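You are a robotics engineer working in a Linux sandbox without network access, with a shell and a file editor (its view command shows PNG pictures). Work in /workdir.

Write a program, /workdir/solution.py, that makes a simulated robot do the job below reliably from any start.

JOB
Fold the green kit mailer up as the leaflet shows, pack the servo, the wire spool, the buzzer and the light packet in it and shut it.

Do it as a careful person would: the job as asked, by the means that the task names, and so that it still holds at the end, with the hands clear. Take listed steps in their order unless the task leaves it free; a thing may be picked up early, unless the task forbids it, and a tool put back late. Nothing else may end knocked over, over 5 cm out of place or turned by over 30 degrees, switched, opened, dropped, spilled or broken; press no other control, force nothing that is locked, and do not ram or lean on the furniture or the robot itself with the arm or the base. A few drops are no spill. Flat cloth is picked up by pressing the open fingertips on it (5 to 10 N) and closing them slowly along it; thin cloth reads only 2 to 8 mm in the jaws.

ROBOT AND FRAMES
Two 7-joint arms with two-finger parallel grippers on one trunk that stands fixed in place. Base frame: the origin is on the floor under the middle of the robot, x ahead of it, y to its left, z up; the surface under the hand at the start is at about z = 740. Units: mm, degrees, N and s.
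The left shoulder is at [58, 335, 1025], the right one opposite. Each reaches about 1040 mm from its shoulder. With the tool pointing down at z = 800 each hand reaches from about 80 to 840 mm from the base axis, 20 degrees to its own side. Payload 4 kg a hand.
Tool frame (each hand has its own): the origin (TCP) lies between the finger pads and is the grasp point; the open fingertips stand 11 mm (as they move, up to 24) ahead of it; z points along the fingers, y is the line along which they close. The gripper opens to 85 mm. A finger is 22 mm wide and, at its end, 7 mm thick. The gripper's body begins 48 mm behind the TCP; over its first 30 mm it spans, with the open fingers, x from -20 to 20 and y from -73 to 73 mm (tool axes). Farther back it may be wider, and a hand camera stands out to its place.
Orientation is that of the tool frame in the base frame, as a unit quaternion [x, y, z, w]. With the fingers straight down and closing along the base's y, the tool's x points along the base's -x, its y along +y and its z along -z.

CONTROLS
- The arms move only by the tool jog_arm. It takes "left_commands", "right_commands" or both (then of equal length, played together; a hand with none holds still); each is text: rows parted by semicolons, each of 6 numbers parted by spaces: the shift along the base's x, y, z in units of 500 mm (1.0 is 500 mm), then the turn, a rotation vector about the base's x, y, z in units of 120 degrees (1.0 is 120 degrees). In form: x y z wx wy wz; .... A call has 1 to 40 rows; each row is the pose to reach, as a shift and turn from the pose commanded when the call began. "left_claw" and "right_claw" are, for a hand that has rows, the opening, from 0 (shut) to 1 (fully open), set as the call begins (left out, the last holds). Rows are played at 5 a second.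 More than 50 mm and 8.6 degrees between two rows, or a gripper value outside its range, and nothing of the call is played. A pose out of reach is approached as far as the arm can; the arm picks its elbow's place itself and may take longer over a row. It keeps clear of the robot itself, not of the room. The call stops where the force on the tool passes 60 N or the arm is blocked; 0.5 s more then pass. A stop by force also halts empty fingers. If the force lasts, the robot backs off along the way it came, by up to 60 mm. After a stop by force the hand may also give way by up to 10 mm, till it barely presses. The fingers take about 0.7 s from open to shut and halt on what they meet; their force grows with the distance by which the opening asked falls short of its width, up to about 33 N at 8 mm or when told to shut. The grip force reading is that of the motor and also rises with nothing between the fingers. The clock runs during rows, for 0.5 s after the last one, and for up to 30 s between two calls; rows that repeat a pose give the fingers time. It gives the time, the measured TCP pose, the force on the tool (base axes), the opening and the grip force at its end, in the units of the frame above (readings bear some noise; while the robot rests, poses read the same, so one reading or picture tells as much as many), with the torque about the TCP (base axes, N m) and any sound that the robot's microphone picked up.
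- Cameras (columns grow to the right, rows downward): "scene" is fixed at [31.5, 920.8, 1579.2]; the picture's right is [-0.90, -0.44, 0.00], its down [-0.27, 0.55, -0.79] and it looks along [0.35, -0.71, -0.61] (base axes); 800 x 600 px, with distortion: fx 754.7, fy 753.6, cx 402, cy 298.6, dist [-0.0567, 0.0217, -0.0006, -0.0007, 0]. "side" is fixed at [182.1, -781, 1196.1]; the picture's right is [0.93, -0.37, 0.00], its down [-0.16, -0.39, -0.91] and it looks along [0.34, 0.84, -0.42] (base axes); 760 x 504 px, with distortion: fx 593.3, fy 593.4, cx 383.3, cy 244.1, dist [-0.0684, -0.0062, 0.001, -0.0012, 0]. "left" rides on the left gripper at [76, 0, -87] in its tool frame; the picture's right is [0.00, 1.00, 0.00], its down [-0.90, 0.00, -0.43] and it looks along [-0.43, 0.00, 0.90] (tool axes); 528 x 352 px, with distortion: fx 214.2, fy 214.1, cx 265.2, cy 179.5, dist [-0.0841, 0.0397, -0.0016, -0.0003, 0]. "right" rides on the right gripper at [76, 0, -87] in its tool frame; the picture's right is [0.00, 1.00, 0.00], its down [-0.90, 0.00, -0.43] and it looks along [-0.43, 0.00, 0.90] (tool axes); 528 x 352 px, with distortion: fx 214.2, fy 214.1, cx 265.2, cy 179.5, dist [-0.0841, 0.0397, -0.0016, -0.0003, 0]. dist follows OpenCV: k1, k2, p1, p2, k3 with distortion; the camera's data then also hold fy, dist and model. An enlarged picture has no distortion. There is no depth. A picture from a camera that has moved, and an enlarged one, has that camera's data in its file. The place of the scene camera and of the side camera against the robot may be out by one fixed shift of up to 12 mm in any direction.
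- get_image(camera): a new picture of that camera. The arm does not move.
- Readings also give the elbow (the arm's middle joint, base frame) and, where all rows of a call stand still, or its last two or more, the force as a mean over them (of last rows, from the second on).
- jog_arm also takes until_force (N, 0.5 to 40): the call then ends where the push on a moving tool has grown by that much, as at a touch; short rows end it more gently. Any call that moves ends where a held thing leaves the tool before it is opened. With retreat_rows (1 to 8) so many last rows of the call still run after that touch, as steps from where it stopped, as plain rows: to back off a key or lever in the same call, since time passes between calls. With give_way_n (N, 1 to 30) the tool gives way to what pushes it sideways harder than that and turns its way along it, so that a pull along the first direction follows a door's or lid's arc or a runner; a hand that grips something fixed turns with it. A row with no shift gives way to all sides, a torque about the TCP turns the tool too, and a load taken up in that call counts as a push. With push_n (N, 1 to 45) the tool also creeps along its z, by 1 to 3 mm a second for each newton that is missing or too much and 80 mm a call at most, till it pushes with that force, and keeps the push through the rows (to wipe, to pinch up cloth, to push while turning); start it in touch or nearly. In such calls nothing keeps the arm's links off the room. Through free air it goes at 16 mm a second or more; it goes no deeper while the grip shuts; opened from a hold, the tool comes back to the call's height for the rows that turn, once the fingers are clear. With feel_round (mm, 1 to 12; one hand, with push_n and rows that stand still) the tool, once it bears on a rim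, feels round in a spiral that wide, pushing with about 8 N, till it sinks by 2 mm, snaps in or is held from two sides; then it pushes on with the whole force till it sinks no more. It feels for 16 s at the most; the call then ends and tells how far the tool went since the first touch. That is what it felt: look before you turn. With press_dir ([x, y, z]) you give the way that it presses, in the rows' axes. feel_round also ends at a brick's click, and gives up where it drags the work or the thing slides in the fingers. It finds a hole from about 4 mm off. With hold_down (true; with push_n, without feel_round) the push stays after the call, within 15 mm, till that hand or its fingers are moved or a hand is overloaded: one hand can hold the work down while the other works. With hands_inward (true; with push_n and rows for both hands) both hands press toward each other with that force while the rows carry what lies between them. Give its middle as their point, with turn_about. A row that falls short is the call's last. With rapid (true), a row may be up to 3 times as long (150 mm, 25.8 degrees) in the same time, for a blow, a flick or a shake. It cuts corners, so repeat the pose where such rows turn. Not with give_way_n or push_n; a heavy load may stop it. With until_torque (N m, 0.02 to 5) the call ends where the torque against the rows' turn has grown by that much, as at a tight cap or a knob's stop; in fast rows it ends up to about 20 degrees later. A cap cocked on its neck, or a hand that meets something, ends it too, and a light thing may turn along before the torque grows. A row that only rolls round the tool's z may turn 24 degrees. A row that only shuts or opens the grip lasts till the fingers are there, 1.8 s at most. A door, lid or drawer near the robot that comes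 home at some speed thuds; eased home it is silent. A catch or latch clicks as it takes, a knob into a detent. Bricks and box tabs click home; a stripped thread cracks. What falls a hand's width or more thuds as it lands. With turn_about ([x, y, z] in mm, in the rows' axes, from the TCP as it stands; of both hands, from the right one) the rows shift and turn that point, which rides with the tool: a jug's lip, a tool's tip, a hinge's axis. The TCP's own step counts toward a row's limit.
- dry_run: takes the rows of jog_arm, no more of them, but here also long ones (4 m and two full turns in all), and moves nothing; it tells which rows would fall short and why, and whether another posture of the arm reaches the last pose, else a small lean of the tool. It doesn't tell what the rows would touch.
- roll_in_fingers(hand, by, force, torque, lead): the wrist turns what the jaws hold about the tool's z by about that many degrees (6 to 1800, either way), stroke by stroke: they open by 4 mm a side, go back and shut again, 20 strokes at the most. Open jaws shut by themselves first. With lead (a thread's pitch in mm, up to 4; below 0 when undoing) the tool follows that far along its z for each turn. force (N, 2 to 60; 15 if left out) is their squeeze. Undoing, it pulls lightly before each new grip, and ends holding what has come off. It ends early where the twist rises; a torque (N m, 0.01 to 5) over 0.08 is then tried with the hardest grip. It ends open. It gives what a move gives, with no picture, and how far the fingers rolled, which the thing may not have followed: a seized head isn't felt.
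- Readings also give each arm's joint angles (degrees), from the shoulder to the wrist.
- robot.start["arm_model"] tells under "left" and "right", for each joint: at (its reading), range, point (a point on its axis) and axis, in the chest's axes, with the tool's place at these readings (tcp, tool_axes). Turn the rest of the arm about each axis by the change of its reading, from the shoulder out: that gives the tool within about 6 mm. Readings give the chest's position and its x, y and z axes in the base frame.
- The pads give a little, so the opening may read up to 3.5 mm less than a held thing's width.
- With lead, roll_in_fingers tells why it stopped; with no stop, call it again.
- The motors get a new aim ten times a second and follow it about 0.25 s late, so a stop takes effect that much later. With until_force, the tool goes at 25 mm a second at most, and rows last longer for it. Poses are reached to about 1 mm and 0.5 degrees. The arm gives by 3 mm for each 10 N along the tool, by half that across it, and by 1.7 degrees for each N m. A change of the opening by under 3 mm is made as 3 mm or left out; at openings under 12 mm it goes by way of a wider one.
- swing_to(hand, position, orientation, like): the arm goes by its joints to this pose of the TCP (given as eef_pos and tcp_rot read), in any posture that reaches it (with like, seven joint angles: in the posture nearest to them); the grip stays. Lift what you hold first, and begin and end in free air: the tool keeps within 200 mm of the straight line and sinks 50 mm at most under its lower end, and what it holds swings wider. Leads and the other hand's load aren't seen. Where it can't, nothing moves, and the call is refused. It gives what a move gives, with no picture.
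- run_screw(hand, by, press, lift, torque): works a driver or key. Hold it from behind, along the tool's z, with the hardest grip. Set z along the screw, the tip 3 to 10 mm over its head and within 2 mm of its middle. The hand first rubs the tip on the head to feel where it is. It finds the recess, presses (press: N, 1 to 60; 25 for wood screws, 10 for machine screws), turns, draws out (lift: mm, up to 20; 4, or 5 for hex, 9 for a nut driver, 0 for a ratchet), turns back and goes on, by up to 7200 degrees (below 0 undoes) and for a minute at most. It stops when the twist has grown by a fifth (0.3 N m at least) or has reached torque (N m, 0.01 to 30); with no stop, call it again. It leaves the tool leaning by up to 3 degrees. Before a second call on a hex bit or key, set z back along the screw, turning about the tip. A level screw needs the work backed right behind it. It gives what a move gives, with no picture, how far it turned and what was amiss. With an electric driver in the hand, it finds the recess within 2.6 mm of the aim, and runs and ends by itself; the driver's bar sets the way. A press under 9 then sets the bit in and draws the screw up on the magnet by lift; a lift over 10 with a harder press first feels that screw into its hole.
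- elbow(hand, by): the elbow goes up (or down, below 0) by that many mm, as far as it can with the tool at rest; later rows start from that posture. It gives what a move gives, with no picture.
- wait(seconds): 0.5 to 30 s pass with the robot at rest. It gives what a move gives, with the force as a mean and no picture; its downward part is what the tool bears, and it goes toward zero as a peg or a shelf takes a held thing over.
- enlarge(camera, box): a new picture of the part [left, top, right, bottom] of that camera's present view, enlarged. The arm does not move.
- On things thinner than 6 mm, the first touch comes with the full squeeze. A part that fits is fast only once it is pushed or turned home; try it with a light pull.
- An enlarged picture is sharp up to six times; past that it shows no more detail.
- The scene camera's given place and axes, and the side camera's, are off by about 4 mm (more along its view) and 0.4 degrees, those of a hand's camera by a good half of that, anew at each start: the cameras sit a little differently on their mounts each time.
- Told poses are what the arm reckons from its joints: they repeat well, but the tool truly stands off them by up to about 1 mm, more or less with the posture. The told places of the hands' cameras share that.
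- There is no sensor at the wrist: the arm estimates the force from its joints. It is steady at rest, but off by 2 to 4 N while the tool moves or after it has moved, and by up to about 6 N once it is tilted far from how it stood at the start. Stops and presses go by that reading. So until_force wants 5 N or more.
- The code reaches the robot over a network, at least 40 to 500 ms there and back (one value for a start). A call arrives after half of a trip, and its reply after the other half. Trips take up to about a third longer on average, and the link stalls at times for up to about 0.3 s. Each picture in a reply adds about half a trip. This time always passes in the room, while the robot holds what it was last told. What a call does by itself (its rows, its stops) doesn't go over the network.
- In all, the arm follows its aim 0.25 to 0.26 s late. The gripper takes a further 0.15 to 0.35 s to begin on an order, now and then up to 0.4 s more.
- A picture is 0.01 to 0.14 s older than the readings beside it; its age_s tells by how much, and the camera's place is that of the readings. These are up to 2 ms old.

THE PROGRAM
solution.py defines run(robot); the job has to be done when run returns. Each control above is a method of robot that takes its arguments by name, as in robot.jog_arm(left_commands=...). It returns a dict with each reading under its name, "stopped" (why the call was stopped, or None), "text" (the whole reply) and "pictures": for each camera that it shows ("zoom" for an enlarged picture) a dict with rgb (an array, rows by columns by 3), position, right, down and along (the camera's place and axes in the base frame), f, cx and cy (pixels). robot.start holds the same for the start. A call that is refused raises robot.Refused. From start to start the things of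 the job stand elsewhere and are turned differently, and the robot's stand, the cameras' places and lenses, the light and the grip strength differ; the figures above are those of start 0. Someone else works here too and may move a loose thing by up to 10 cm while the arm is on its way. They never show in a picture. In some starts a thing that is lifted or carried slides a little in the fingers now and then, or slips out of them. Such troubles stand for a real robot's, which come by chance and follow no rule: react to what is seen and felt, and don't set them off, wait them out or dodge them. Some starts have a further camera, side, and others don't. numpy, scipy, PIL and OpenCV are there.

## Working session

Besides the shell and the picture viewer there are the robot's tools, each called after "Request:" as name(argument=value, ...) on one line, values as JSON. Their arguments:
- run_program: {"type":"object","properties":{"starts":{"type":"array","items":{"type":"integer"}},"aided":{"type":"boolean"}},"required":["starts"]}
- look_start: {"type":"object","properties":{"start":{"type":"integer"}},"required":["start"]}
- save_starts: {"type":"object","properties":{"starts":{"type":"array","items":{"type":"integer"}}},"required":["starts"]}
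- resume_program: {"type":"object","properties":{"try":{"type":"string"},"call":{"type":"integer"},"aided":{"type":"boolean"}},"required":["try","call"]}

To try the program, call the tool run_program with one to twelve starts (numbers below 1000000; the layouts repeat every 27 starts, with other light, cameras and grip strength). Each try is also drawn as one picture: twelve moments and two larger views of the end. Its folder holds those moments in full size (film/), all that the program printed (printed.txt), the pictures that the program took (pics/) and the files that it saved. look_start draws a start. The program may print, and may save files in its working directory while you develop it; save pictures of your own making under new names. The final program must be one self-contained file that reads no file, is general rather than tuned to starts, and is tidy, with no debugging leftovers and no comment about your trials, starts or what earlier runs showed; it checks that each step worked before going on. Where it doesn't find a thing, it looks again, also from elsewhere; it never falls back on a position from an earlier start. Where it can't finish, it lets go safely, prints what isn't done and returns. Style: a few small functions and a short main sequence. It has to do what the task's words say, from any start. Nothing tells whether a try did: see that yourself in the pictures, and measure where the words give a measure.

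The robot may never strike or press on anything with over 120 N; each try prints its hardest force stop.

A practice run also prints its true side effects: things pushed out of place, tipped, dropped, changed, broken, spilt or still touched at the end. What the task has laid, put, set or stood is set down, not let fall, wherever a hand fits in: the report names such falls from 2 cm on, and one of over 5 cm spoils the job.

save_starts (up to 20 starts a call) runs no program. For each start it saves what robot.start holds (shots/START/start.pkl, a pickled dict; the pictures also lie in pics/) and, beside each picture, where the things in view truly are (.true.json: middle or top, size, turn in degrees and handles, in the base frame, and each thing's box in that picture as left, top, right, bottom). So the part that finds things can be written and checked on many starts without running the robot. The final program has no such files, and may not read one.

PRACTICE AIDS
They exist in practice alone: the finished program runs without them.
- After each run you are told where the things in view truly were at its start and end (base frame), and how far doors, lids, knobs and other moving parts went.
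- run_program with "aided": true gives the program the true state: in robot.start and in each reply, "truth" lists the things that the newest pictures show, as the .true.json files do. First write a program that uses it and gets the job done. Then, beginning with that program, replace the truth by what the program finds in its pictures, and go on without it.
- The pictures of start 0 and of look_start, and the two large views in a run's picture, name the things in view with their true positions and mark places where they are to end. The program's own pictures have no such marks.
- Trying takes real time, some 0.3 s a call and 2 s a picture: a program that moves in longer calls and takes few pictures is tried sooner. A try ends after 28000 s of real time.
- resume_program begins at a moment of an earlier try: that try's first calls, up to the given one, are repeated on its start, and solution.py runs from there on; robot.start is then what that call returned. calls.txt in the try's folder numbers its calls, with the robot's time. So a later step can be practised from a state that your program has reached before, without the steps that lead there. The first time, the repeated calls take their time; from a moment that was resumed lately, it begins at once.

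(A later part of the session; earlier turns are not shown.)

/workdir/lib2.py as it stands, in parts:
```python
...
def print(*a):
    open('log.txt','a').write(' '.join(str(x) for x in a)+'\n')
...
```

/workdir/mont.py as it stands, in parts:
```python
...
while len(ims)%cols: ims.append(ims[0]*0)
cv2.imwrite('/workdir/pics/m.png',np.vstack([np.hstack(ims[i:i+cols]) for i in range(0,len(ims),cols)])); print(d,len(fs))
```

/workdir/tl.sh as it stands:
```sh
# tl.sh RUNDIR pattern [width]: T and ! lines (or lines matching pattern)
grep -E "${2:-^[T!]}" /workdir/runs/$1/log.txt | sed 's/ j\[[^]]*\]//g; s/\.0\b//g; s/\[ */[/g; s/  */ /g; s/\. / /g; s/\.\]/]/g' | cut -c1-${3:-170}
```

```bash
cd /workdir; cat mont.py; cat > m2.py <<'E'
import sys,cv2,numpy as np,glob
cols=int(sys.argv[1]); w=int(sys.argv[2]); fs=[f for p in sys.argv[3:] for f in sorted(glob.glob(p))]
ims=[]
for f in fs:
    im=cv2.imread(f); im=cv2.resize(im,(w,int(w*im.shape[0]/im.shape[1])),interpolation=cv2.INTER_AREA if im.shape[1]>w else cv2.INTER_CUBIC)
    cv2.putText(im,f.replace('runs/','')[-40:],(3,12),0,0.4,(0,0,255),1); ims.append(im)
h=max(i.shape[0] for i in ims); ims=[np.pad(i,((0,h-i.shape[0]),(0,0),(0,0))) for i in ims]
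while len(ims)%cols: ims.append(np.zeros_like(ims[0]))
cv2.imwrite('pics/m.png',np.vstack([np.hstack(ims[i:i+cols]) for i in range(0,len(ims),cols)])); print(len(fs))
E
python3 m2.py 2 700 runs/042_start7/s20_see_r.png runs/042_start7/s21_see_l.png runs/042_start7/s22_peek.png runs/042_start7/s23_see_l.png
```

```text
import sys,glob,cv2,numpy as np,os,re
# usage: mont.py [run-number|-] cols width pattern...
runs=sorted(glob.glob('/workdir/runs/*'),key=lambda d:int(os.path.basename(d).split('_')[0]))
d=runs[-1] if sys.argv[1]=='-' else [r for r in runs if int(os.path.basename(r).split('_')[0])==int(sys.argv[1])][0]
cols=int(sys.argv[2]); w=int(sys.argv[3]); fs=[]
for p in sys.argv[4:]: fs+=sorted(glob.glob(d+'/'+p+'.png'))
ims=[]
for f in fs:
    im=cv2.resize(cv2.imread(f),(w,w*2//3),interpolation=cv2.INTER_AREA); cv2.putText(im,os.path.basename(f)[:-4],(4,14),0,0.5,(255,0,255),1); ims.append(im)
while len(ims)%cols: ims.append(ims[0]*0)
cv2.imwrite('/workdir/pics/m.png',np.vstack([np.hstack(ims[i:i+cols]) for i in range(0,len(ims),cols)])); print(d,len(fs))
4
```

View /workdir/pics/m.png

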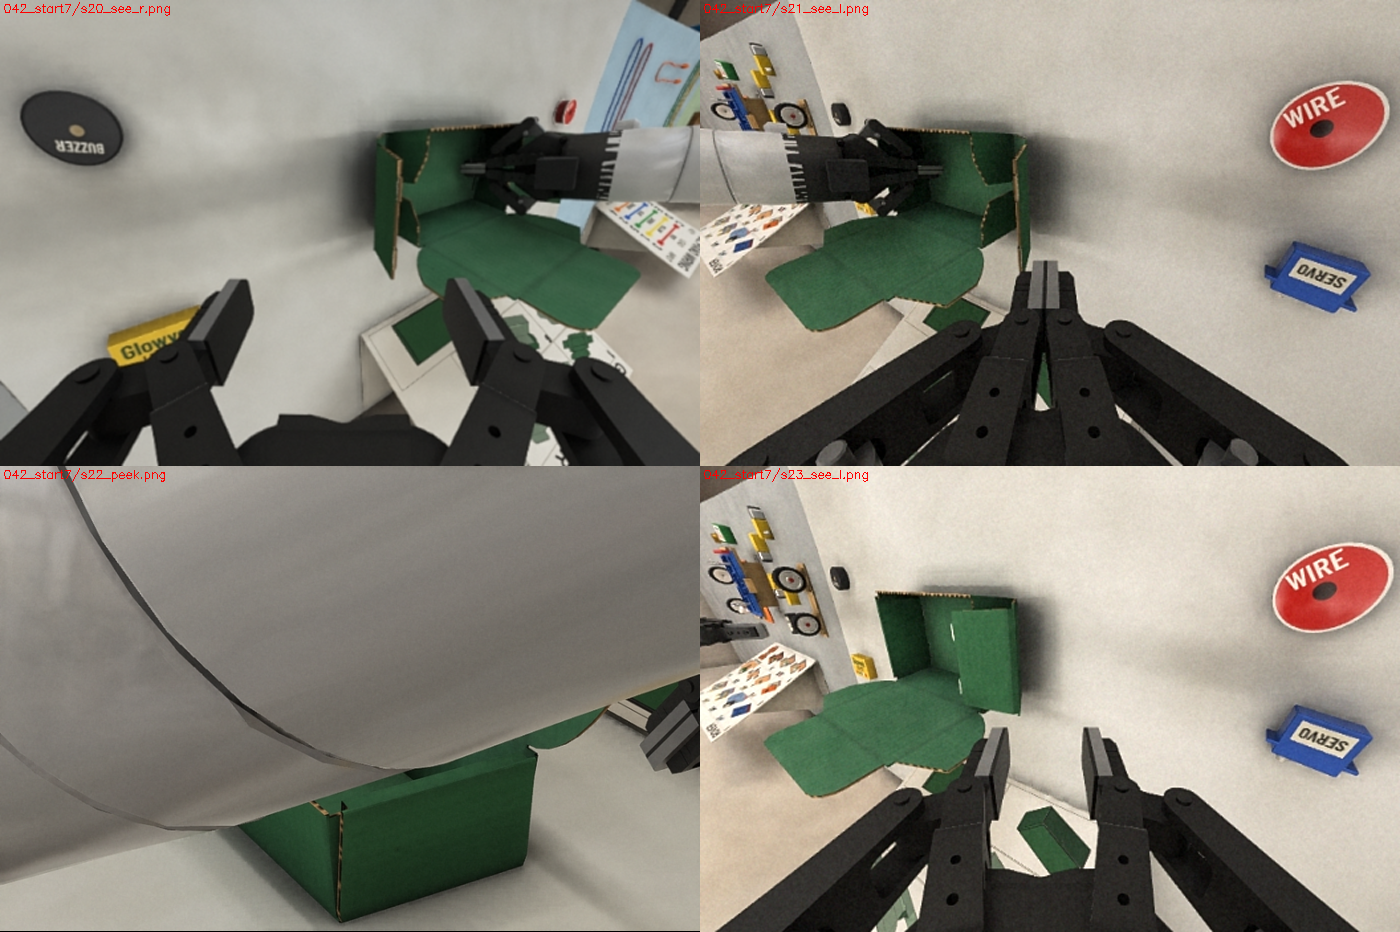

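```bash
cd /workdir; ./tl.sh 042_start7 '.' 200 | awk '$2>411 && $2<495' | head -5; grep -E "roll_side" runs/042_start7/log.txt | sed 's/ j\[[^]]*\]//g' | cut -c1-200; grep -i -n click runs/042_start*/log.txt runs/042_start*/calls.txt | cut -c1-200 | head
```

```text
T 428 squeezed : box 456 -3 yaw 0; RIW 110; ROW 90; RWT 70; RFE 90; RBE 90; LFE 84; LBE 83; LOW 43; FW 84; BW 85
T 459 see_l : box 457 -2 yaw 0; RIW 104; ROW 90; RFE 90; RWT 75; RBE 90; FW 84; BW 85; LIW 7
T 477 squeezed : box 458 0 yaw 0; LIW 110; LOW 90; LWT 70; LFE 90; RIW 103; LBE 90; ROW 90; RFE 90; RWT 76; RBE 90
T 494 peek : box 458 0 yaw 0; LWT 49; LIW 64; RWT 76; LOW 51; LFE 84; ROW 90; LBE 83; RFE 90
T 494 see_l : box 458 0 yaw 0; LWT 49; LIW 64; RWT 76; LOW 51; LFE 84; ROW 90; LBE 83; RFE 90
. 413 roll_side r 0.0 208.0 61.0 0 45 -8 F[-1 -2 -3] e[-0.8  0.5 -0.7] g62
. 417 roll_side r 0.5 75.4 64.4 0 45 -8 F[-1 -1 -1] e[-0.4  1.2 -0.1] g62
. 418 roll_side r 0.4 75.2 57.2 -0 37 -8 F[ 0 -1 -1] e[-0.3  0.6  0.2] g57
. 419 roll_side r 0.1 76.9 50.4 -0 28 -8 F[-3 -1  1] e[-0.5  1.4  0.3] g50
. 421 roll_side r 0.5 77.8 43.1 0 18 -8 F[1 0 2] e[0.  0.7 1. ] g47
. 422 roll_side r -0.4 79.6 36.4 0 8 -8 F[-2 -2  2] e[-0.7  0.3  1. ] g42
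. 423 roll_side r 0.4 82.3 29.6 0 2 -8 F[-1  0  2] e[ 0.2 -0.1  0.8] g37
. 424 roll_side r 0.1 85.7 24.0 0 0 -8 F[ 0 -1  0] e[-0.1  0.2  0.2] g30
. 426 roll_side r -0.2 90.3 23.2 0 -0 -8 F[-3  0 -1] e[-0.3  0.8 -0.2] g22
. 428 roll_side r 0.7 97.3 24.7 0 -0 -8 F[-1  1  3] e[0.7 1.8 0.8] g9
. 430 roll_side r 0.4 97.4 25.0 0 -0 -8 F[ 0 -1 -1] e[0.4 1.9 1.1] g36
. 432 roll_side r -12.2 97.6 114.5 0 -0 -8 F[-2 -1 -2] e[-0.3  0.5  0.4] g36
. 461 roll_side l 0.8 206.9 61.9 -0 45 -8 F[ 0  0 -1] e[-0.1 -0.6  0.2] g62
. 464 roll_side l 0.6 74.3 65.2 0 45 -8 F[-1  3  1] e[-0.3  0.1  0.7] g62
. 466 roll_side l 0.4 74.7 57.5 -0 37 -8 F[0 0 2] e[-0.3  0.1  0.4] g58
. 467 roll_side l 0.2 75.7 50.3 0 28 -8 F[1 2 0] e[-0.4  0.1  0.2] g51
. 468 roll_side l 0.3 77.4 42.4 -0 18 -8 F[0 0 2] e[-0.1  0.2  0.3] g47
. 470 roll_side l 0.4 79.1 36.1 -0 8 -8 F[ 0 -1  1] e[ 0.1 -0.3  0.7] g42
. 471 roll_side l 0.0 82.3 29.2 -0 2 -8 F[-2  1  2] e[-0.2 -0.2  0.4] g36
. 473 roll_side l 0.2 85.3 24.3 -0 0 -8 F[ 0 -1  1] e[ 0.  -0.2  0.5] g31
. 474 roll_side l -0.1 89.4 23.3 0 0 -8 F[-1  0 -1] e[-0.2 -0.1 -0.1] g22
. 477 roll_side l 0.3 97.1 25.7 0 -0 -8 F[1 1 4] e[0.2 1.6 1.8] g9
. 479 roll_side l -0.0 97.2 25.9 0 -0 -8 F[ 0  0 -1] e[-0.1  1.7  2. ] g35
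. 481 roll_side l -13.1 97.0 114.9 0 0 -8 F[-1  1  0] e[-0.5 -0.2 -0.1] g35
runs/042_start13/log.txt:244:! 556 travel r -36.2 129.6 59.6 0 0 -4 F[-1 -2  5] e[ 0.1 -1.8  2.4] g66 j[ -5  42 -53 114  52  46 103] heard: click, click
runs/042_start7/log.txt:267:! 581 carry r -22.2 25.9 6.4 -0 1 -4 F[-3  0 13] e[ 0.8 -1.1  6.9] g68 j[ 11  53 -48 102  57  48  92] heard: click, click
```

```bash
cd /workdir; grep -n "def roll" -A32 steps.py | cut -c1-200; grep -i "click" runs/03[0-9]*/log.txt | cut -c1-260 | head; head -3 runs/042_start7/calls.txt
```

```text
147:def roll(h):
148-    b=h.rig; OUT=V(0,1,0)
149-    up=lambda v,z: pad(h,V(0,v,z),(0,45,-8),62,-OUT)
150-    low=lambda z,lean,gap: pad(h,V(0,100.5,z),(0,lean,-8),gap,OUT)
151-    h.go(up(200,110),up(190,88),claw=62)
152-    h.go(up(150,90),up(130,98),up(110,103),up(88,104),up(68,99),low(47,45,62),step=10,log=True); b.truth('S1'); b.snap('r',at=(0,80*h.side,50),half=130)
153-    for z,lean,gap in ((44,37,57),(41.6,28,52),(38,18,47),(35,8,42),(30,2,36),(25,0,30),(24,0,22)):
154-        h.go(low(z,lean,gap),low(z,lean,gap),claw=gap,log=gap<35); b.truth('g%d'%gap) if gap in (52,42,30,22) else 0
155-        if gap in (30,): b.snap('r',at=(0,80*h.side,50),half=130)
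156-    h.go(*[low(24,0,10)]*5,claw=0,log=True); b.truth('shut'); b.snap('r',at=(0,80*h.side,50),half=130)
157-    h.go(*[low(24,0,10)]*4,claw=35); back_off(h,90); b.truth('open'); b.snap('r',at=(0,80*h.side,50),half=130)
1 16.1 s swing_to
2 17.6 s jog_arm
3 17.7 s get_image
```

```bash
cd /workdir; grep -E "^T.*(S1|g52|g42|g30|g22|shut|open)" runs/03[0-9]*/log.txt | cut -c1-220 | tail -32; grep -il click runs/*/log.txt runs/*/printed.txt; ./tl.sh 042_start7 '^[T!]' 200 | awk '$2>545 && $2<600'; ./tl.sh 042_start13 '^[T!]' 200 | awk '$2>545 && $2<580'
```

```text
runs/042_start13/log.txt
runs/042_start7/log.txt
T 549 over buzzer_r : box 456 -2 yaw 0; ser(25 -30 12); wir(23 22 13); LWT 42; LIW 60; LOW 47; LFE 84; LBE 83
T 551 over buzzer_r : box 456 -2 yaw 0; ser(25 -30 12); wir(23 22 13); LWT 42; LIW 60; LOW 47; LFE 84; LBE 83; RFE 90
T 563 buzzer : box 456 -2 yaw 0; ser(25 -30 12); wir(23 22 13); buz(-22 36 11); FW 84; LIW 60; LFE 84; LBE 83; BW 85; LOW 40; LWT 48
T 566 see_r : box 456 -2 yaw 0; ser(25 -30 12); wir(23 22 13); buz(-22 36 11); LWT 48; LIW 60; RWT 76; LOW 40; LFE 84; ROW 90; LBE 83; RFE 90
T 569 over light packet_r : box 456 -2 yaw 0; ser(25 -30 12); wir(23 22 13); buz(-22 36 11); LWT 48; LIW 60; LOW 40; LFE 84; LBE 83
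T 571 over light packet_r : box 456 -2 yaw 0; ser(25 -30 12); wir(23 22 13); buz(-22 36 11); LWT 48; LIW 60; LOW 40; LFE 84; LBE 83; RBE 90
! 581 carry r -22.2 25.9 6.4 -0 1 -4 F[-3 0 13] e[0.8 -1.1 6.9] g68 heard: click, click
! 584 carry r -22.9 25.8 5.8 -0 0 -4 F[-1 0 0] e[0.1 -1.2 6.3] g78
T 585 light packet : box 455 -8 yaw 1; ser(24 -35 12); wir(22 18 13); buz(-23 40 11); lig(-23 -28 12); RWT 81; FW 88; RIW 98; RFE 90; ROW 90; BW 88; RBE 90
T 588 peek : box 455 -8 yaw 1; ser(24 -35 12); wir(22 18 13); buz(-23 40 11); lig(-23 -28 12); LWT 48; LIW 60; RWT 81; LOW 41; ROW 90; RFE 90; RIW 98; RBE 90
T 588 see_r : box 455 -8 yaw 1; ser(24 -35 12); wir(22 18 13); buz(-23 40 11); lig(-23 -28 12); LWT 48; LIW 60; RWT 81; LOW 41; ROW 90; RFE 90; RIW 98; RBE 90
T 592 see_l : box 455 -7 yaw 1; ser(24 -29 12); wir(23 23 13); buz(-21 47 11); lig(-22 -21 12); RWT 81; ROW 90; RFE 90; RIW 98; RBE 90; FW 88; BW 88; LWT 48
T 599 swept : box 435 -5 yaw 13; ser(8 -21 12); wir(-6 31 13); buz(-56 42 11); lig(-38 -24 12); RWT 81; RFE 90; ROW 90; L 2; RIW 98; RBE 90; BW 91
! 546 carry r -29.4 84.4 99.4 0 -0 -4 F[1 0 2] e[0 0 0] g28 heard: thud stopped in row 15 (right hand): the held thing left the tool; the commanded pose is now the measured one
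T 548 buzzer : box 453 0 yaw 1; ser(25 -31 12); wir(23 21 13); buz(-36 -131 8); RWT 74; RFE 90; RIW 105; ROW 90; RBE 90; FW 84; BW 84
T 551 see_r : box 453 0 yaw 1; ser(25 -31 12); wir(23 21 13); LWT 46; LIW 62; RWT 74; LOW 45; LFE 84; ROW 90; LBE 81; RFE 90
T 554 over buzzer_r : box 453 0 yaw 1; ser(25 -31 12); wir(23 21 13); RWT 74; RFE 90; RIW 105; ROW 90; RBE 90; LWT 46; FW 84
! 556 travel r -36.2 129.6 59.6 0 0 -4 F[-1 -2 5] e[0.1 -1.8 2.4] g66 heard: click, click
T 556 over buzzer_r : box 453 0 yaw 1; ser(25 -30 12); wir(24 21 13); RWT 81; RFE 89; ROW 90; RIW 99; RBE 89; FW 85; BW 85; LWT 46
T 569 see_r : box 463 30 yaw -4; ser(24 -32 12); wir(-24 -11 13); LWT 46; LIW 62; LOW 42; LFE 84; LBE 83; RWT 82; ROW 90; RBE 90
T 573 over buzzer_r : box 463 30 yaw -4; ser(19 -60 12); wir(-30 -44 13); RWT 82; RFE 90; ROW 90; RIW 97; RBE 90; LWT 46; LIW 62
T 575 over buzzer_r : box 463 30 yaw -4; ser(19 -60 12); wir(-30 -44 13); RWT 82; RFE 90; ROW 90; RIW 97; RBE 90; LWT 46; LIW 62; FW 88
```

```bash
cd /workdir; ./tl.sh 042_start0 '^[T!]' 190 | awk '$2<360'
```

```text
T 0 start : box 407 42 yaw -1
T 1 start_l : box 407 42 yaw -1
T 1 start_r : box 407 42 yaw -1
T 13 see_l : box 417 1 yaw 0
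T 13 see_r : box 417 1 yaw 0
T 26 see_r : box 417 1 yaw 0
T 41 pried : box 419 0 yaw 1; FW 28
T 57 overbent : box 419 0 yaw 1; FW 152; RFE -48; LFE -48
T 81 see_r : box 419 0 yaw 1; FW 91; RFE -29; LFE -29
T 97 pried : box 419 -1 yaw 1; FW 91; RFE -29; LFE -29; L 6
T 107 pried : box 419 -1 yaw 1; RLW 7; FW 91; BW 29; L 25; RFE -29; LFE -29
T 117 pried : box 419 -1 yaw 1; RLW 7; FW 91; BW 29; L 25; RFE -29; LFE -29
T 124 70 : box 419 -1 yaw 1; FW 91; RLW 6; BW 62; RFE -29; L 24; LFE -29
T 141 switched : box 419 -1 yaw 1; L 10; LFE -29; BW 25
T 145 133 : box 418 -1 yaw 1; RLW 8; RFE -29; L 17; LFE -29
T 154 see_r : box 418 -1 yaw 1; LFE -29; FW 91
T 173 overbent : box 418 -1 yaw 1; BW 150; RBE -33; FW 85; LBE -33
! 185 raise_back l 1.6 208.9 46 270 8 -0 F[0 0 0] e[0 0 0] g60 stopped in row 3 (left hand): the held thing left the tool; the commanded pose is now the measured one
T 195 see_l : box 418 -1 yaw 1; LFE -29; RFE -29; RBE -36
T 209 see_r : box 420 -7 yaw 0; FW 79; LFE -29; BW 94; LBE -36
T 217 swept : box 421 -8 yaw 0; RFE 146; FW 81; LFE -29; BW 94; LBE -36; RBE -36
T 232 swept : box 421 -8 yaw 0; RBE 148; RFE 84; FW 81; LFE -29; BW 91; LBE -36
T 265 see_l : box 422 -8 yaw 0; RFE 84; RBE 86; FW 81; BW 89; LFE -29
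T 274 swept : box 423 -8 yaw -1; LFE 148; RFE 84; RBE 86; FW 82; BW 89; LBE -36
T 290 swept : box 418 -17 yaw 6; LBE 155; RFE 83; RBE 85; FW 82; LFE 86; BW 73; LLW 79
T 299 see_l : box 418 -16 yaw 5; RFE 83; RBE 85; FW 82; BW 78; LFE 86; LBE 89
T 310 pried : box 418 -16 yaw 5; LIW 26; LWT 14; RFE 83; RBE 85; FW 82; BW 78; LFE 86; LBE 89
T 320 side : box 418 -15 yaw 5; LIW 25; RFE 83; RBE 85; FW 82; BW 70; LWT 26; LLW 58; LFE 110
T 355 see_r : box 418 -15 yaw 5; LFE 86; LBE 89; LOW 44; FW 82; BW 72; LWT 10; LIW 10; LLW 55; RFE 83
```

```bash
cd /workdir; grep -E "^[.!T]" runs/042_start0/log.txt | awk '$2>=172 && $2<325' | sed 's/\.0\b//g; s/\[ */[/g; s/  */ /g; s/\. / /g; s/\.\]/]/g' | cut -c1-150
```

```text
 172 insist r 24.3 29.4 27.2 180 1 8 F[3 1 27] e[4.2 -1.4 15.9] g0 j[30 46 -7 90 0 51 -35]
 173 insist r 23.4 29.3 25.6 180 1 8 F[1 1 30] e[3.4 -2 17.3] g0 j[30 46 -7 90 0 51 -35]
T 173 overbent : box 418 -1 yaw 1; BW 150; RBE -33; FW 85; LBE -33
 181 overbend r 77.2 30.6 49.9 180 -0 24 F[0 1 -1] e[-0.5 0.6 -0.1] g0 j[24 60 -9 56 -4 84 -28]
 184 raise_back r 119.9 261 80.2 180 0 24 F[0 0 -2] e[-0.1 1 0.2] g0 j[3 55 -8 63 3 86 -9]
! 185 raise_back l 1.6 208.9 46 270 8 -0 F[0 0 0] e[0 0 0] g60 j[18 30 8 122 -25 30 -80] stopped in row 3 (left hand): the held thing left the tool; t
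 186 raise_back l 0.9 217.8 105.8 270 8 -0 F[-1 0 1] e[-0.6 0.4 -0.4] g60 j[20 22 13 118 -20 40 -84]
 195 park l -9.8 255.9 160 -0 35 -0 F[0 -1 1] e[0.2 0.9 0 ] g60 j[-64 43 -70 117 7 46 176] r -9.5 254.8 160.1 0 35 0 F[-1 1 0] e[0.5 -0.2 0.1] g0 j[-6
T 195 see_l : box 418 -1 yaw 1; LFE -29; RFE -29; RBE -36
 205 park l -9.9 255.1 159.6 270 12 -8 F[-1 0 1] e[0.1 0.1 -0.4] g0 j[-4 10 -6 124 -16 39 -82]
 207 travel l -12.2 64.3 73.5 270 12 -8 F[-1 0 1] e[-0.5 -0.1 -0 ] g0 j[30 27 -5 121 -8 19 -118]
 209 press l -1.3 50.1 4.3 270 12 -8 F[-7 9 31] e[-0.4 1.7 12.7] g0 j[31 38 -5 120 -10 9 -117]
T 209 see_r : box 420 -7 yaw 0; FW 79; LFE -29; BW 94; LBE -36
 212 sweep r -102.1 195.9 64.9 0 45 0 F[0 0 -2] e[-1.2 0.3 -0.1] g0 j[-67 67 -69 136 41 25 153]
 217 sweep r -28.4 72.9 10.3 0 45 0 F[0 2 -2] e[-0.3 -0.1 0.3] g0 j[-34 68 -54 127 46 4 138]
T 217 swept : box 421 -8 yaw 0; RFE 146; FW 81; LFE -29; BW 94; LBE -36; RBE -36
 223 sweep r -33 187.5 74 0 45 0 F[-1 1 -1] e[-0.6 0.3 0 ] g0 j[-61 70 -74 125 39 32 151]
 226 sweep r 100.6 196.7 65.4 -0 45 0 F[-1 1 -2] e[-0.3 1.1 0.4] g0 j[-51 78 -75 99 36 48 158]
 232 sweep r 27.6 73.8 10.2 0 45 0 F[-1 3 -1] e[-0.5 0.8 0.2] g0 j[-36 74 -61 116 46 17 140]
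T 232 swept : box 421 -8 yaw 0; RBE 148; RFE 84; FW 81; LFE -29; BW 91; LBE -36
 238 sweep r 32.3 187.9 74.4 0 45 0 F[-1 2 -3] e[-0.2 0.7 0.4] g0 j[-56 73 -75 113 38 40 153]
 240 park r -10.2 255.9 160.2 0 35 0 F[1 1 0] e[-0.2 0.9 0.2] g0 j[-67 58 -86 114 30 54 152]
 242 let_go l -18.6 76.5 106.3 271 12 -8 F[-1 0 1] e[0.3 0.7 0.2] g0 j[29 22 -5 120 -8 25 -119]
 251 park l -9.5 255.2 160 7 35 -0 F[1 -1 0] e[0.5 0.2 0 ] g0 j[-66 58 -87 116 31 52 141]
 252 park l -9.9 254.9 160.4 -0 35 0 F[1 -2 1] e[0.1 -0.1 0.4] g0 j[-65 60 -89 115 33 54 147]
 261 park r -9.9 255.9 159.7 270 12 -8 F[0 0 0] e[0.1 0.9 -0.3] g0 j[-12 11 -13 123 -15 39 -82]
 263 travel r -11.8 65.5 73 270 12 -8 F[0 0 0] e[-0.1 1.1 -0.4] g0 j[24 27 -10 121 -2 19 -122]
 265 press r -1.8 50 4.4 270 11 -8 F[-8 6 29] e[-0.8 1.6 12.8] g0 j[28 38 -7 120 -3 9 -122]
T 265 see_l : box 422 -8 yaw 0; RFE 84; RBE 86; FW 81; BW 89; LFE -29
 269 sweep l -100.4 196 64.8 0 45 -0 F[0 -2 0] e[0.5 0.3 -0.2] g0 j[-64 69 -71 137 50 24 141]
 274 sweep l -28.4 73.2 10.1 0 45 -0 F[2 -2 1] e[-0.2 0.2 0.1] g0 j[-31 66 -52 127 58 2 124]
T 274 swept : box 423 -8 yaw -1; LFE 148; RFE 84; RBE 86; FW 82; BW 89; LBE -36
 282 sweep l -32 187.2 73.4 0 45 -0 F[-1 -1 1] e[0.5 -0.1 -0.6] g0 j[-59 74 -77 126 49 34 140]
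 284 sweep l 100.7 196.7 65.1 0 45 -0 F[0 -3 1] e[-0.2 1 0.1] g0 j[-50 81 -80 100 44 49 150]
 290 sweep l 26.4 74.6 9.8 0 45 -0 F[-2 1 1] e[-1.7 1.6 -0.2] g0 j[-35 76 -64 116 56 18 129]
T 290 swept : box 418 -17 yaw 6; LBE 155; RFE 83; RBE 85; FW 82; LFE 86; BW 73; LLW 79
 297 sweep l 32.6 186.8 74.2 0 45 0 F[0 0 0] e[0.1 -0.4 0.2] g0 j[-55 77 -79 114 46 41 144]
 299 park l -10 255.2 160.4 0 35 -0 F[0 -2 0] e[-0 0.2 0.4] g0 j[-65 62 -91 115 37 55 143]
T 299 see_l : box 418 -16 yaw 5; RFE 83; RBE 85; FW 82; BW 78; LFE 86; LBE 89
 304 travel l -0.1 194.9 13.5 0 3 0 F[-2 0 2] e[-0.1 0.4 -0.3] g85 j[-14 48 -53 120 58 41 97]
 305 pry l 0.1 194.6 -11.3 0 2 -0 F[0 0 6] e[0.1 0.2 1.9] g85 j[-11 50 -49 120 63 38 93]
 308 pry l 0.8 185.5 -11.7 0 2 -0 F[-2 12 16] e[0.8 7 4.6] g86 j[-9 51 -49 119 62 39 92]
 310 pry l 0.7 171.6 27.5 1 1 0 F[0 12 8] e[0.7 7.7 1.5] g86 j[-10 48 -54 116 55 45 96]
T 310 pried : box 418 -16 yaw 5; LIW 26; LWT 14; RFE 83; RBE 85; FW 82; BW 78; LFE 86; LBE 89
 312 pry l 0.1 193.6 7.5 0 3 -0 F[-1 0 1] e[0.1 0.7 0.3] g85 j[-13 48 -52 120 59 40 96]
 316 raise_side l -0.1 168.3 29.2 0 45 0 F[0 -1 0] e[-0.1 -0.5 0.3] g85 j[-52 73 -66 128 61 19 127]
 320 raise_side l 1.6 21.1 118.7 -0 45 -8 F[-1 1 2] e[-0.2 0.7 -0.1] g85 j[-15 40 -47 131 46 -12 107]
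T 320 side : box 418 -15 yaw 5; LIW 25; RFE 83; RBE 85; FW 82; BW 70; LWT 26; LLW 58; LFE 110
 323 raise_side l 0.1 196.2 140.8 -0 45 0 F[-1 -3 0] e[0.1 0.4 -0.1] g85 j[-63 71 -90 125 47 40 129]
 324 park l -9.6 255 159.9 -0 35 0 F[-1 -1 1] e[0.4 0 -0.1] g85 j[-68 63 -95 122 41 52 132]
```

```bash
cd /workdir; python3 m2.py 3 500 runs/042_start0/s0[6-9]*.png runs/042_start0/s1[0-1]*.png
```

```text
6
```

View /workdir/pics/m.png

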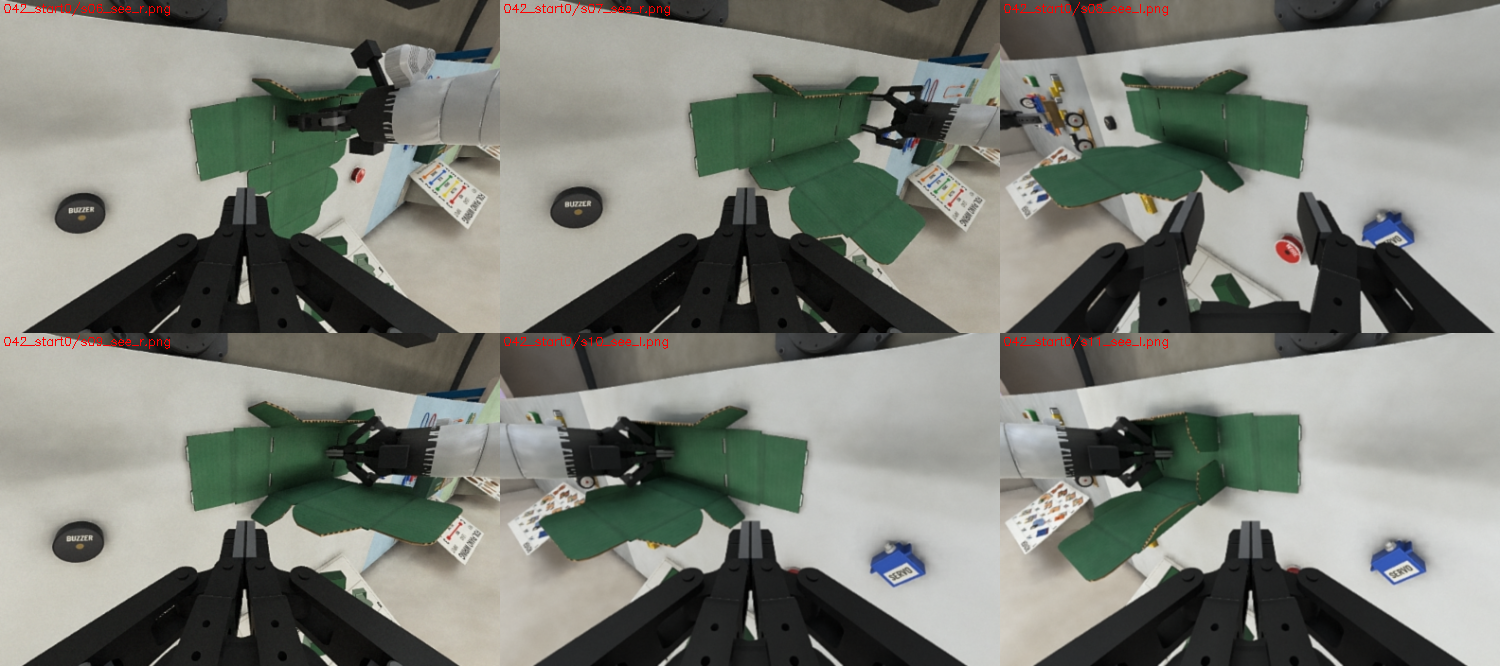

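```bash
cd /workdir; grep -E "^[.!T]" runs/042_start7/log.txt | awk '$2>=586' | sed 's/\.0\b//g; s/\[ */[/g; s/  */ /g; s/\. / /g; s/\.\]/]/g; s/ser([^)]*); //; s/wir([^)]*); //; s/buz([^)]*); //; s/lig([^)]*); //; s/ j\[[^]]*\]//' | cut -c1-150
```

```text
 588 park r -10.2 255.9 159.8 -0 35 -0 F[-1 0 -1] e[-0.2 0.9 -0.2] g78
T 588 peek : box 455 -8 yaw 1; LWT 48; LIW 60; RWT 81; LOW 41; ROW 90; RFE 90; RIW 98; RBE 90
T 588 see_r : box 455 -8 yaw 1; LWT 48; LIW 60; RWT 81; LOW 41; ROW 90; RFE 90; RIW 98; RBE 90
 590 travel r -16 158.4 104.7 0 20 0 F[0 -1 -2] e[-1 -0 -0.4] g85
 592 press r -14.7 129.7 36.5 -0 21 -0 F[-3 -2 16] e[0.3 -2.9 7.2] g86
T 592 see_l : box 455 -7 yaw 1; RWT 81; ROW 90; RFE 90; RIW 98; RBE 90; FW 88; BW 88; LWT 48
 594 sweep l 86.2 208.3 166.3 0 45 0 F[0 0 0] e[-0.8 0.1 0.6] g0
 599 sweep l 39.5 55.4 111 -0 45 -8 F[1 2 0] e[-0.8 0.4 0.2] g0
T 599 swept : box 435 -5 yaw 13; RWT 81; RFE 90; ROW 90; L 2; RIW 98; RBE 90; BW 91
 607 sweep l 34.3 178.8 174.6 -0 45 -0 F[1 2 0] e[-0.2 0.1 -0.2] g0
 609 park l -10 254.9 159.9 -0 35 -0 F[0 0 -1] e[0 -0.1 -0.1] g0
 610 let_go r -14.2 169.9 133.5 0 20 0 F[-2 -2 -2] e[-0.4 0.6 -0.5] g85
 612 park r -9.8 256.1 159.3 0 35 0 F[-1 0 -2] e[0.2 1.1 -0.7] g85
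T 612 see_l : box 434 -4 yaw 14; LWT 48; LIW 61; RWT 81; LOW 40; LBE 87; RFE 90; ROW 90; RIW 98
 616 travel l -15.5 158.7 105.9 0 20 0 F[-1 1 0] e[-0.5 0.2 0.8] g85
 618 press l -15 130.5 35.6 -0 21 -0 F[-2 2 13] e[0 -2.1 6.3] g86
T 618 see_r : box 434 -4 yaw 14; LWT 55; LIW 68; LOW 41; LFE 84; LBE 87; FW 88; BW 91; L 2
 621 sweep r 77.6 209.9 165.4 -0 45 0 F[0 -1 -2] e[-1.3 1.8 -0.3] g0
 626 sweep r 31.7 56 110.8 0 45 -8 F[-2 -1 -3] e[-0.6 1 0.1] g0
T 626 swept : box 410 -14 yaw -1; LWT 55; LIW 68; LOW 40; LFE 84; L 2; LBE 87; RWT 81
 634 sweep r 26.3 179.3 174.9 -0 45 -0 F[-1 -1 -1] e[-0.2 0.6 0.2] g0
 635 park r -9.8 256.3 159.8 -0 35 -0 F[0 -2 -1] e[0.2 1.3 -0.2] g0
T 635 see_r : box 408 -15 yaw -2; LWT 55; LIW 68; LOW 39; LFE 84; LBE 87; FW 89; BW 91; L 2
 641 crease_flap r 43.6 20.1 258 90 0 -3 F[-1 -1 -1] e[-0.4 0.1 -0.5] g45
 642 crease_flap r 47.6 20.7 194.2 90 0 -3 F[-2 0 0] e[-0.1 0.7 -0.4] g45
 644 crease_flap r 47.4 21.1 194.4 90 0 -3 F[-2 0 -1] e[-0.3 1.1 -0.2] g3
 648 crease_flap r 68.9 19.8 180.6 88 2 -62 F[-1 0 4] e[-1.4 -0.2 2.2] g3
T 648 creased : box 409 -15 yaw -1; TF 77; LWT 56; LIW 68; LOW 38; LFE 85; LBE 87; L -13; FW 89
 649 crease_flap r 53.6 19.9 190.6 90 -0 -38 F[-1 -2 3] e[-0 -0.1 0.8] g3
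 652 crease_flap r 13.7 20.5 239.8 90 0 -38 F[0 -1 -3] e[-0.5 0.5 -0.4] g45
! 654 park r 3.5 255.8 205.7 90 0 -38 F[0 -1 0] e[0 0 0] g45 right hand out of reach, approached as far as the arm can: row 5 (row 5: joint 4 at its e
 659 park r 3.2 256.3 205.8 90 0 -38 F[-1 -1 -1] e[0 0 0] g45
T 659 see_r : box 409 -15 yaw -1; LWT 56; LIW 68; LOW 37; LFE 85; LBE 87; FW 89; BW 88
 662 shut_lid r 61.2 19.3 237.7 90 -0 7 F[-2 -1 -2] e[-0.2 -0.7 -0.3] g50
 664 shut_lid r 59.4 19.7 178.7 90 -0 7 F[-1 0 2] e[0.8 -0.3 0.3] g50
 665 shut_lid r 30.2 19.5 161.1 90 -0 -1 F[-1 0 3] e[0 -0.5 1.9] g50
T 665 shutting : box 409 -15 yaw -1; LWT 56; LIW 68; LOW 37; LFE 86; TF 40; L 27; LBE 87; RWT 81
 666 shut_lid r 15.6 19.8 156.9 90 0 -0 F[1 1 0] e[0.6 -0.2 0.5] g50
T 666 shutting : box 409 -15 yaw -1; LWT 56; LIW 68; LOW 37; LFE 86; TF 40; L 32; LBE 87; RWT 81
 668 shut_lid r -10.2 19.7 127.8 90 0 -11 F[-4 0 5] e[-1.4 -0.3 1.3] g56
T 668 shutting : box 409 -15 yaw -1; TF 61; LWT 56; LIW 68; LOW 37; LFE 86; L 36; LBE 86; LLW -3; RLW -3; RWT 82
 670 shut_lid r -14.6 19.4 113.4 90 0 -16 F[-2 2 17] e[1.3 -0.6 7.7] g56
T 670 shutting : box 409 -15 yaw -1; LWT 56; TF 63; LIW 68; LOW 37; LFE 87; L 42; LBE 86; LLW -27; RLW -5; RWT 83
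 672 shut_lid r -18.1 18.5 102 90 0 -16 F[-3 0 14] e[0.9 -1.5 6.7] g57
T 672 shutting : box 409 -15 yaw -1; LWT 56; TF 59; LIW 68; LOW 37; L 51; LFE 86; LBE 86; LLW -50; FW 89; RWT 86
 673 shut_lid r -20.8 18.6 94.9 90 0 -17 F[-3 -1 15] e[0.4 -1.4 6.6] g55
T 673 shutting : box 409 -15 yaw -1; LWT 56; LIW 68; TF 52; L 57; LOW 37; LFE 87; LBE 86; LLW -64; FW 89; RWT 88
 674 shut_lid r -23.3 20.7 82.8 90 0 -16 F[-1 1 6] e[-0.4 0.7 1.7] g54
T 674 shutting : box 412 -17 yaw 0; LWT 56; LIW 68; TF 38; L 68; LOW 37; LFE 87; FW 89; LBE 86; LLW -82; RWT 90
T 674 peek : box 412 -17 yaw 0; LWT 56; LIW 68; TF 38; L 68; LOW 37; LFE 87; FW 89; LBE 86; LLW -82; RWT 90
 676 shut_lid r -40.8 19.8 82.5 90 -0 -0 F[3 -1 3] e[1.1 -0.2 1.3] g51
T 676 entered : box 406 -20 yaw -3; LWT 56; LIW 68; TF 37; L 75; LOW 36; LFE 86; FW 89; LLW -82; LBE 85; RWT 92
! 677 shut_lid r -48.4 20.4 72.2 90 -0 -1 F[0 0 2] e[0 0 0] g50 stopped in row 3 (right hand): the held thing left the tool; the commanded pose is now
 679 shut_lid r -46.9 20.3 63.8 90 0 -1 F[0 4 11] e[4.5 0.3 5.9] g51
T 679 pressed : box 405 -22 yaw -4; LWT 56; LIW 68; TF 28; L 88; LOW 36; LFE 84; FW 89; LLW -84; LBE 85; RWT 93
T 679 peek : box 405 -22 yaw -4; LWT 56; LIW 68; TF 28; L 88; LOW 36; LFE 84; FW 89; LLW -84; LBE 85; RWT 93
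 689 shut_lid r -48 19.6 153.4 90 0 0 F[-1 0 -1] e[0.6 -0.7 0.1] g49
! 693 park r -9.5 254.2 160.2 39 20 -0 F[0 -1 -2] e[0 0 0] g49 right hand out of reach, approached as far as the arm can: row 15 (row 15: joint 1, 7 a
 699 park r -9.4 254.6 159.7 39 20 -0 F[-1 0 -1] e[0 0 0] g49
! 700 let_go l -32.8 172 137.1 14 21 -6 F[0 0 -2] e[0.8 0.1 5 ] g85
! 703 park l -9.8 254.5 165.3 -0 36 -0 F[-1 1 0] e[0.2 -0.5 5.3] g85
T 706 peek : box 403 -28 yaw -3; RLW -12; LWT 54; RWT 93; LLW -49; LIW 68; ROW 90; RIW 86; RBE 90; RFE 90; LOW 39
T 706 see_l : box 403 -28 yaw -3; RLW -12; LWT 54; RWT 93; LLW -49; LIW 68; ROW 90; RIW 86; RBE 90; RFE 90; LOW 39
T 706 see_r : box 403 -28 yaw -3; RLW -12; LWT 54; RWT 93; LLW -49; LIW 68; ROW 90; RIW 86; RBE 90; RFE 90; LOW 39
```

```bash
cd /workdir; python3 m2.py 3 500 runs/042_start7/s3[6-9]*.png runs/042_start7/s4[0-6]*.png
```

```text
11
```

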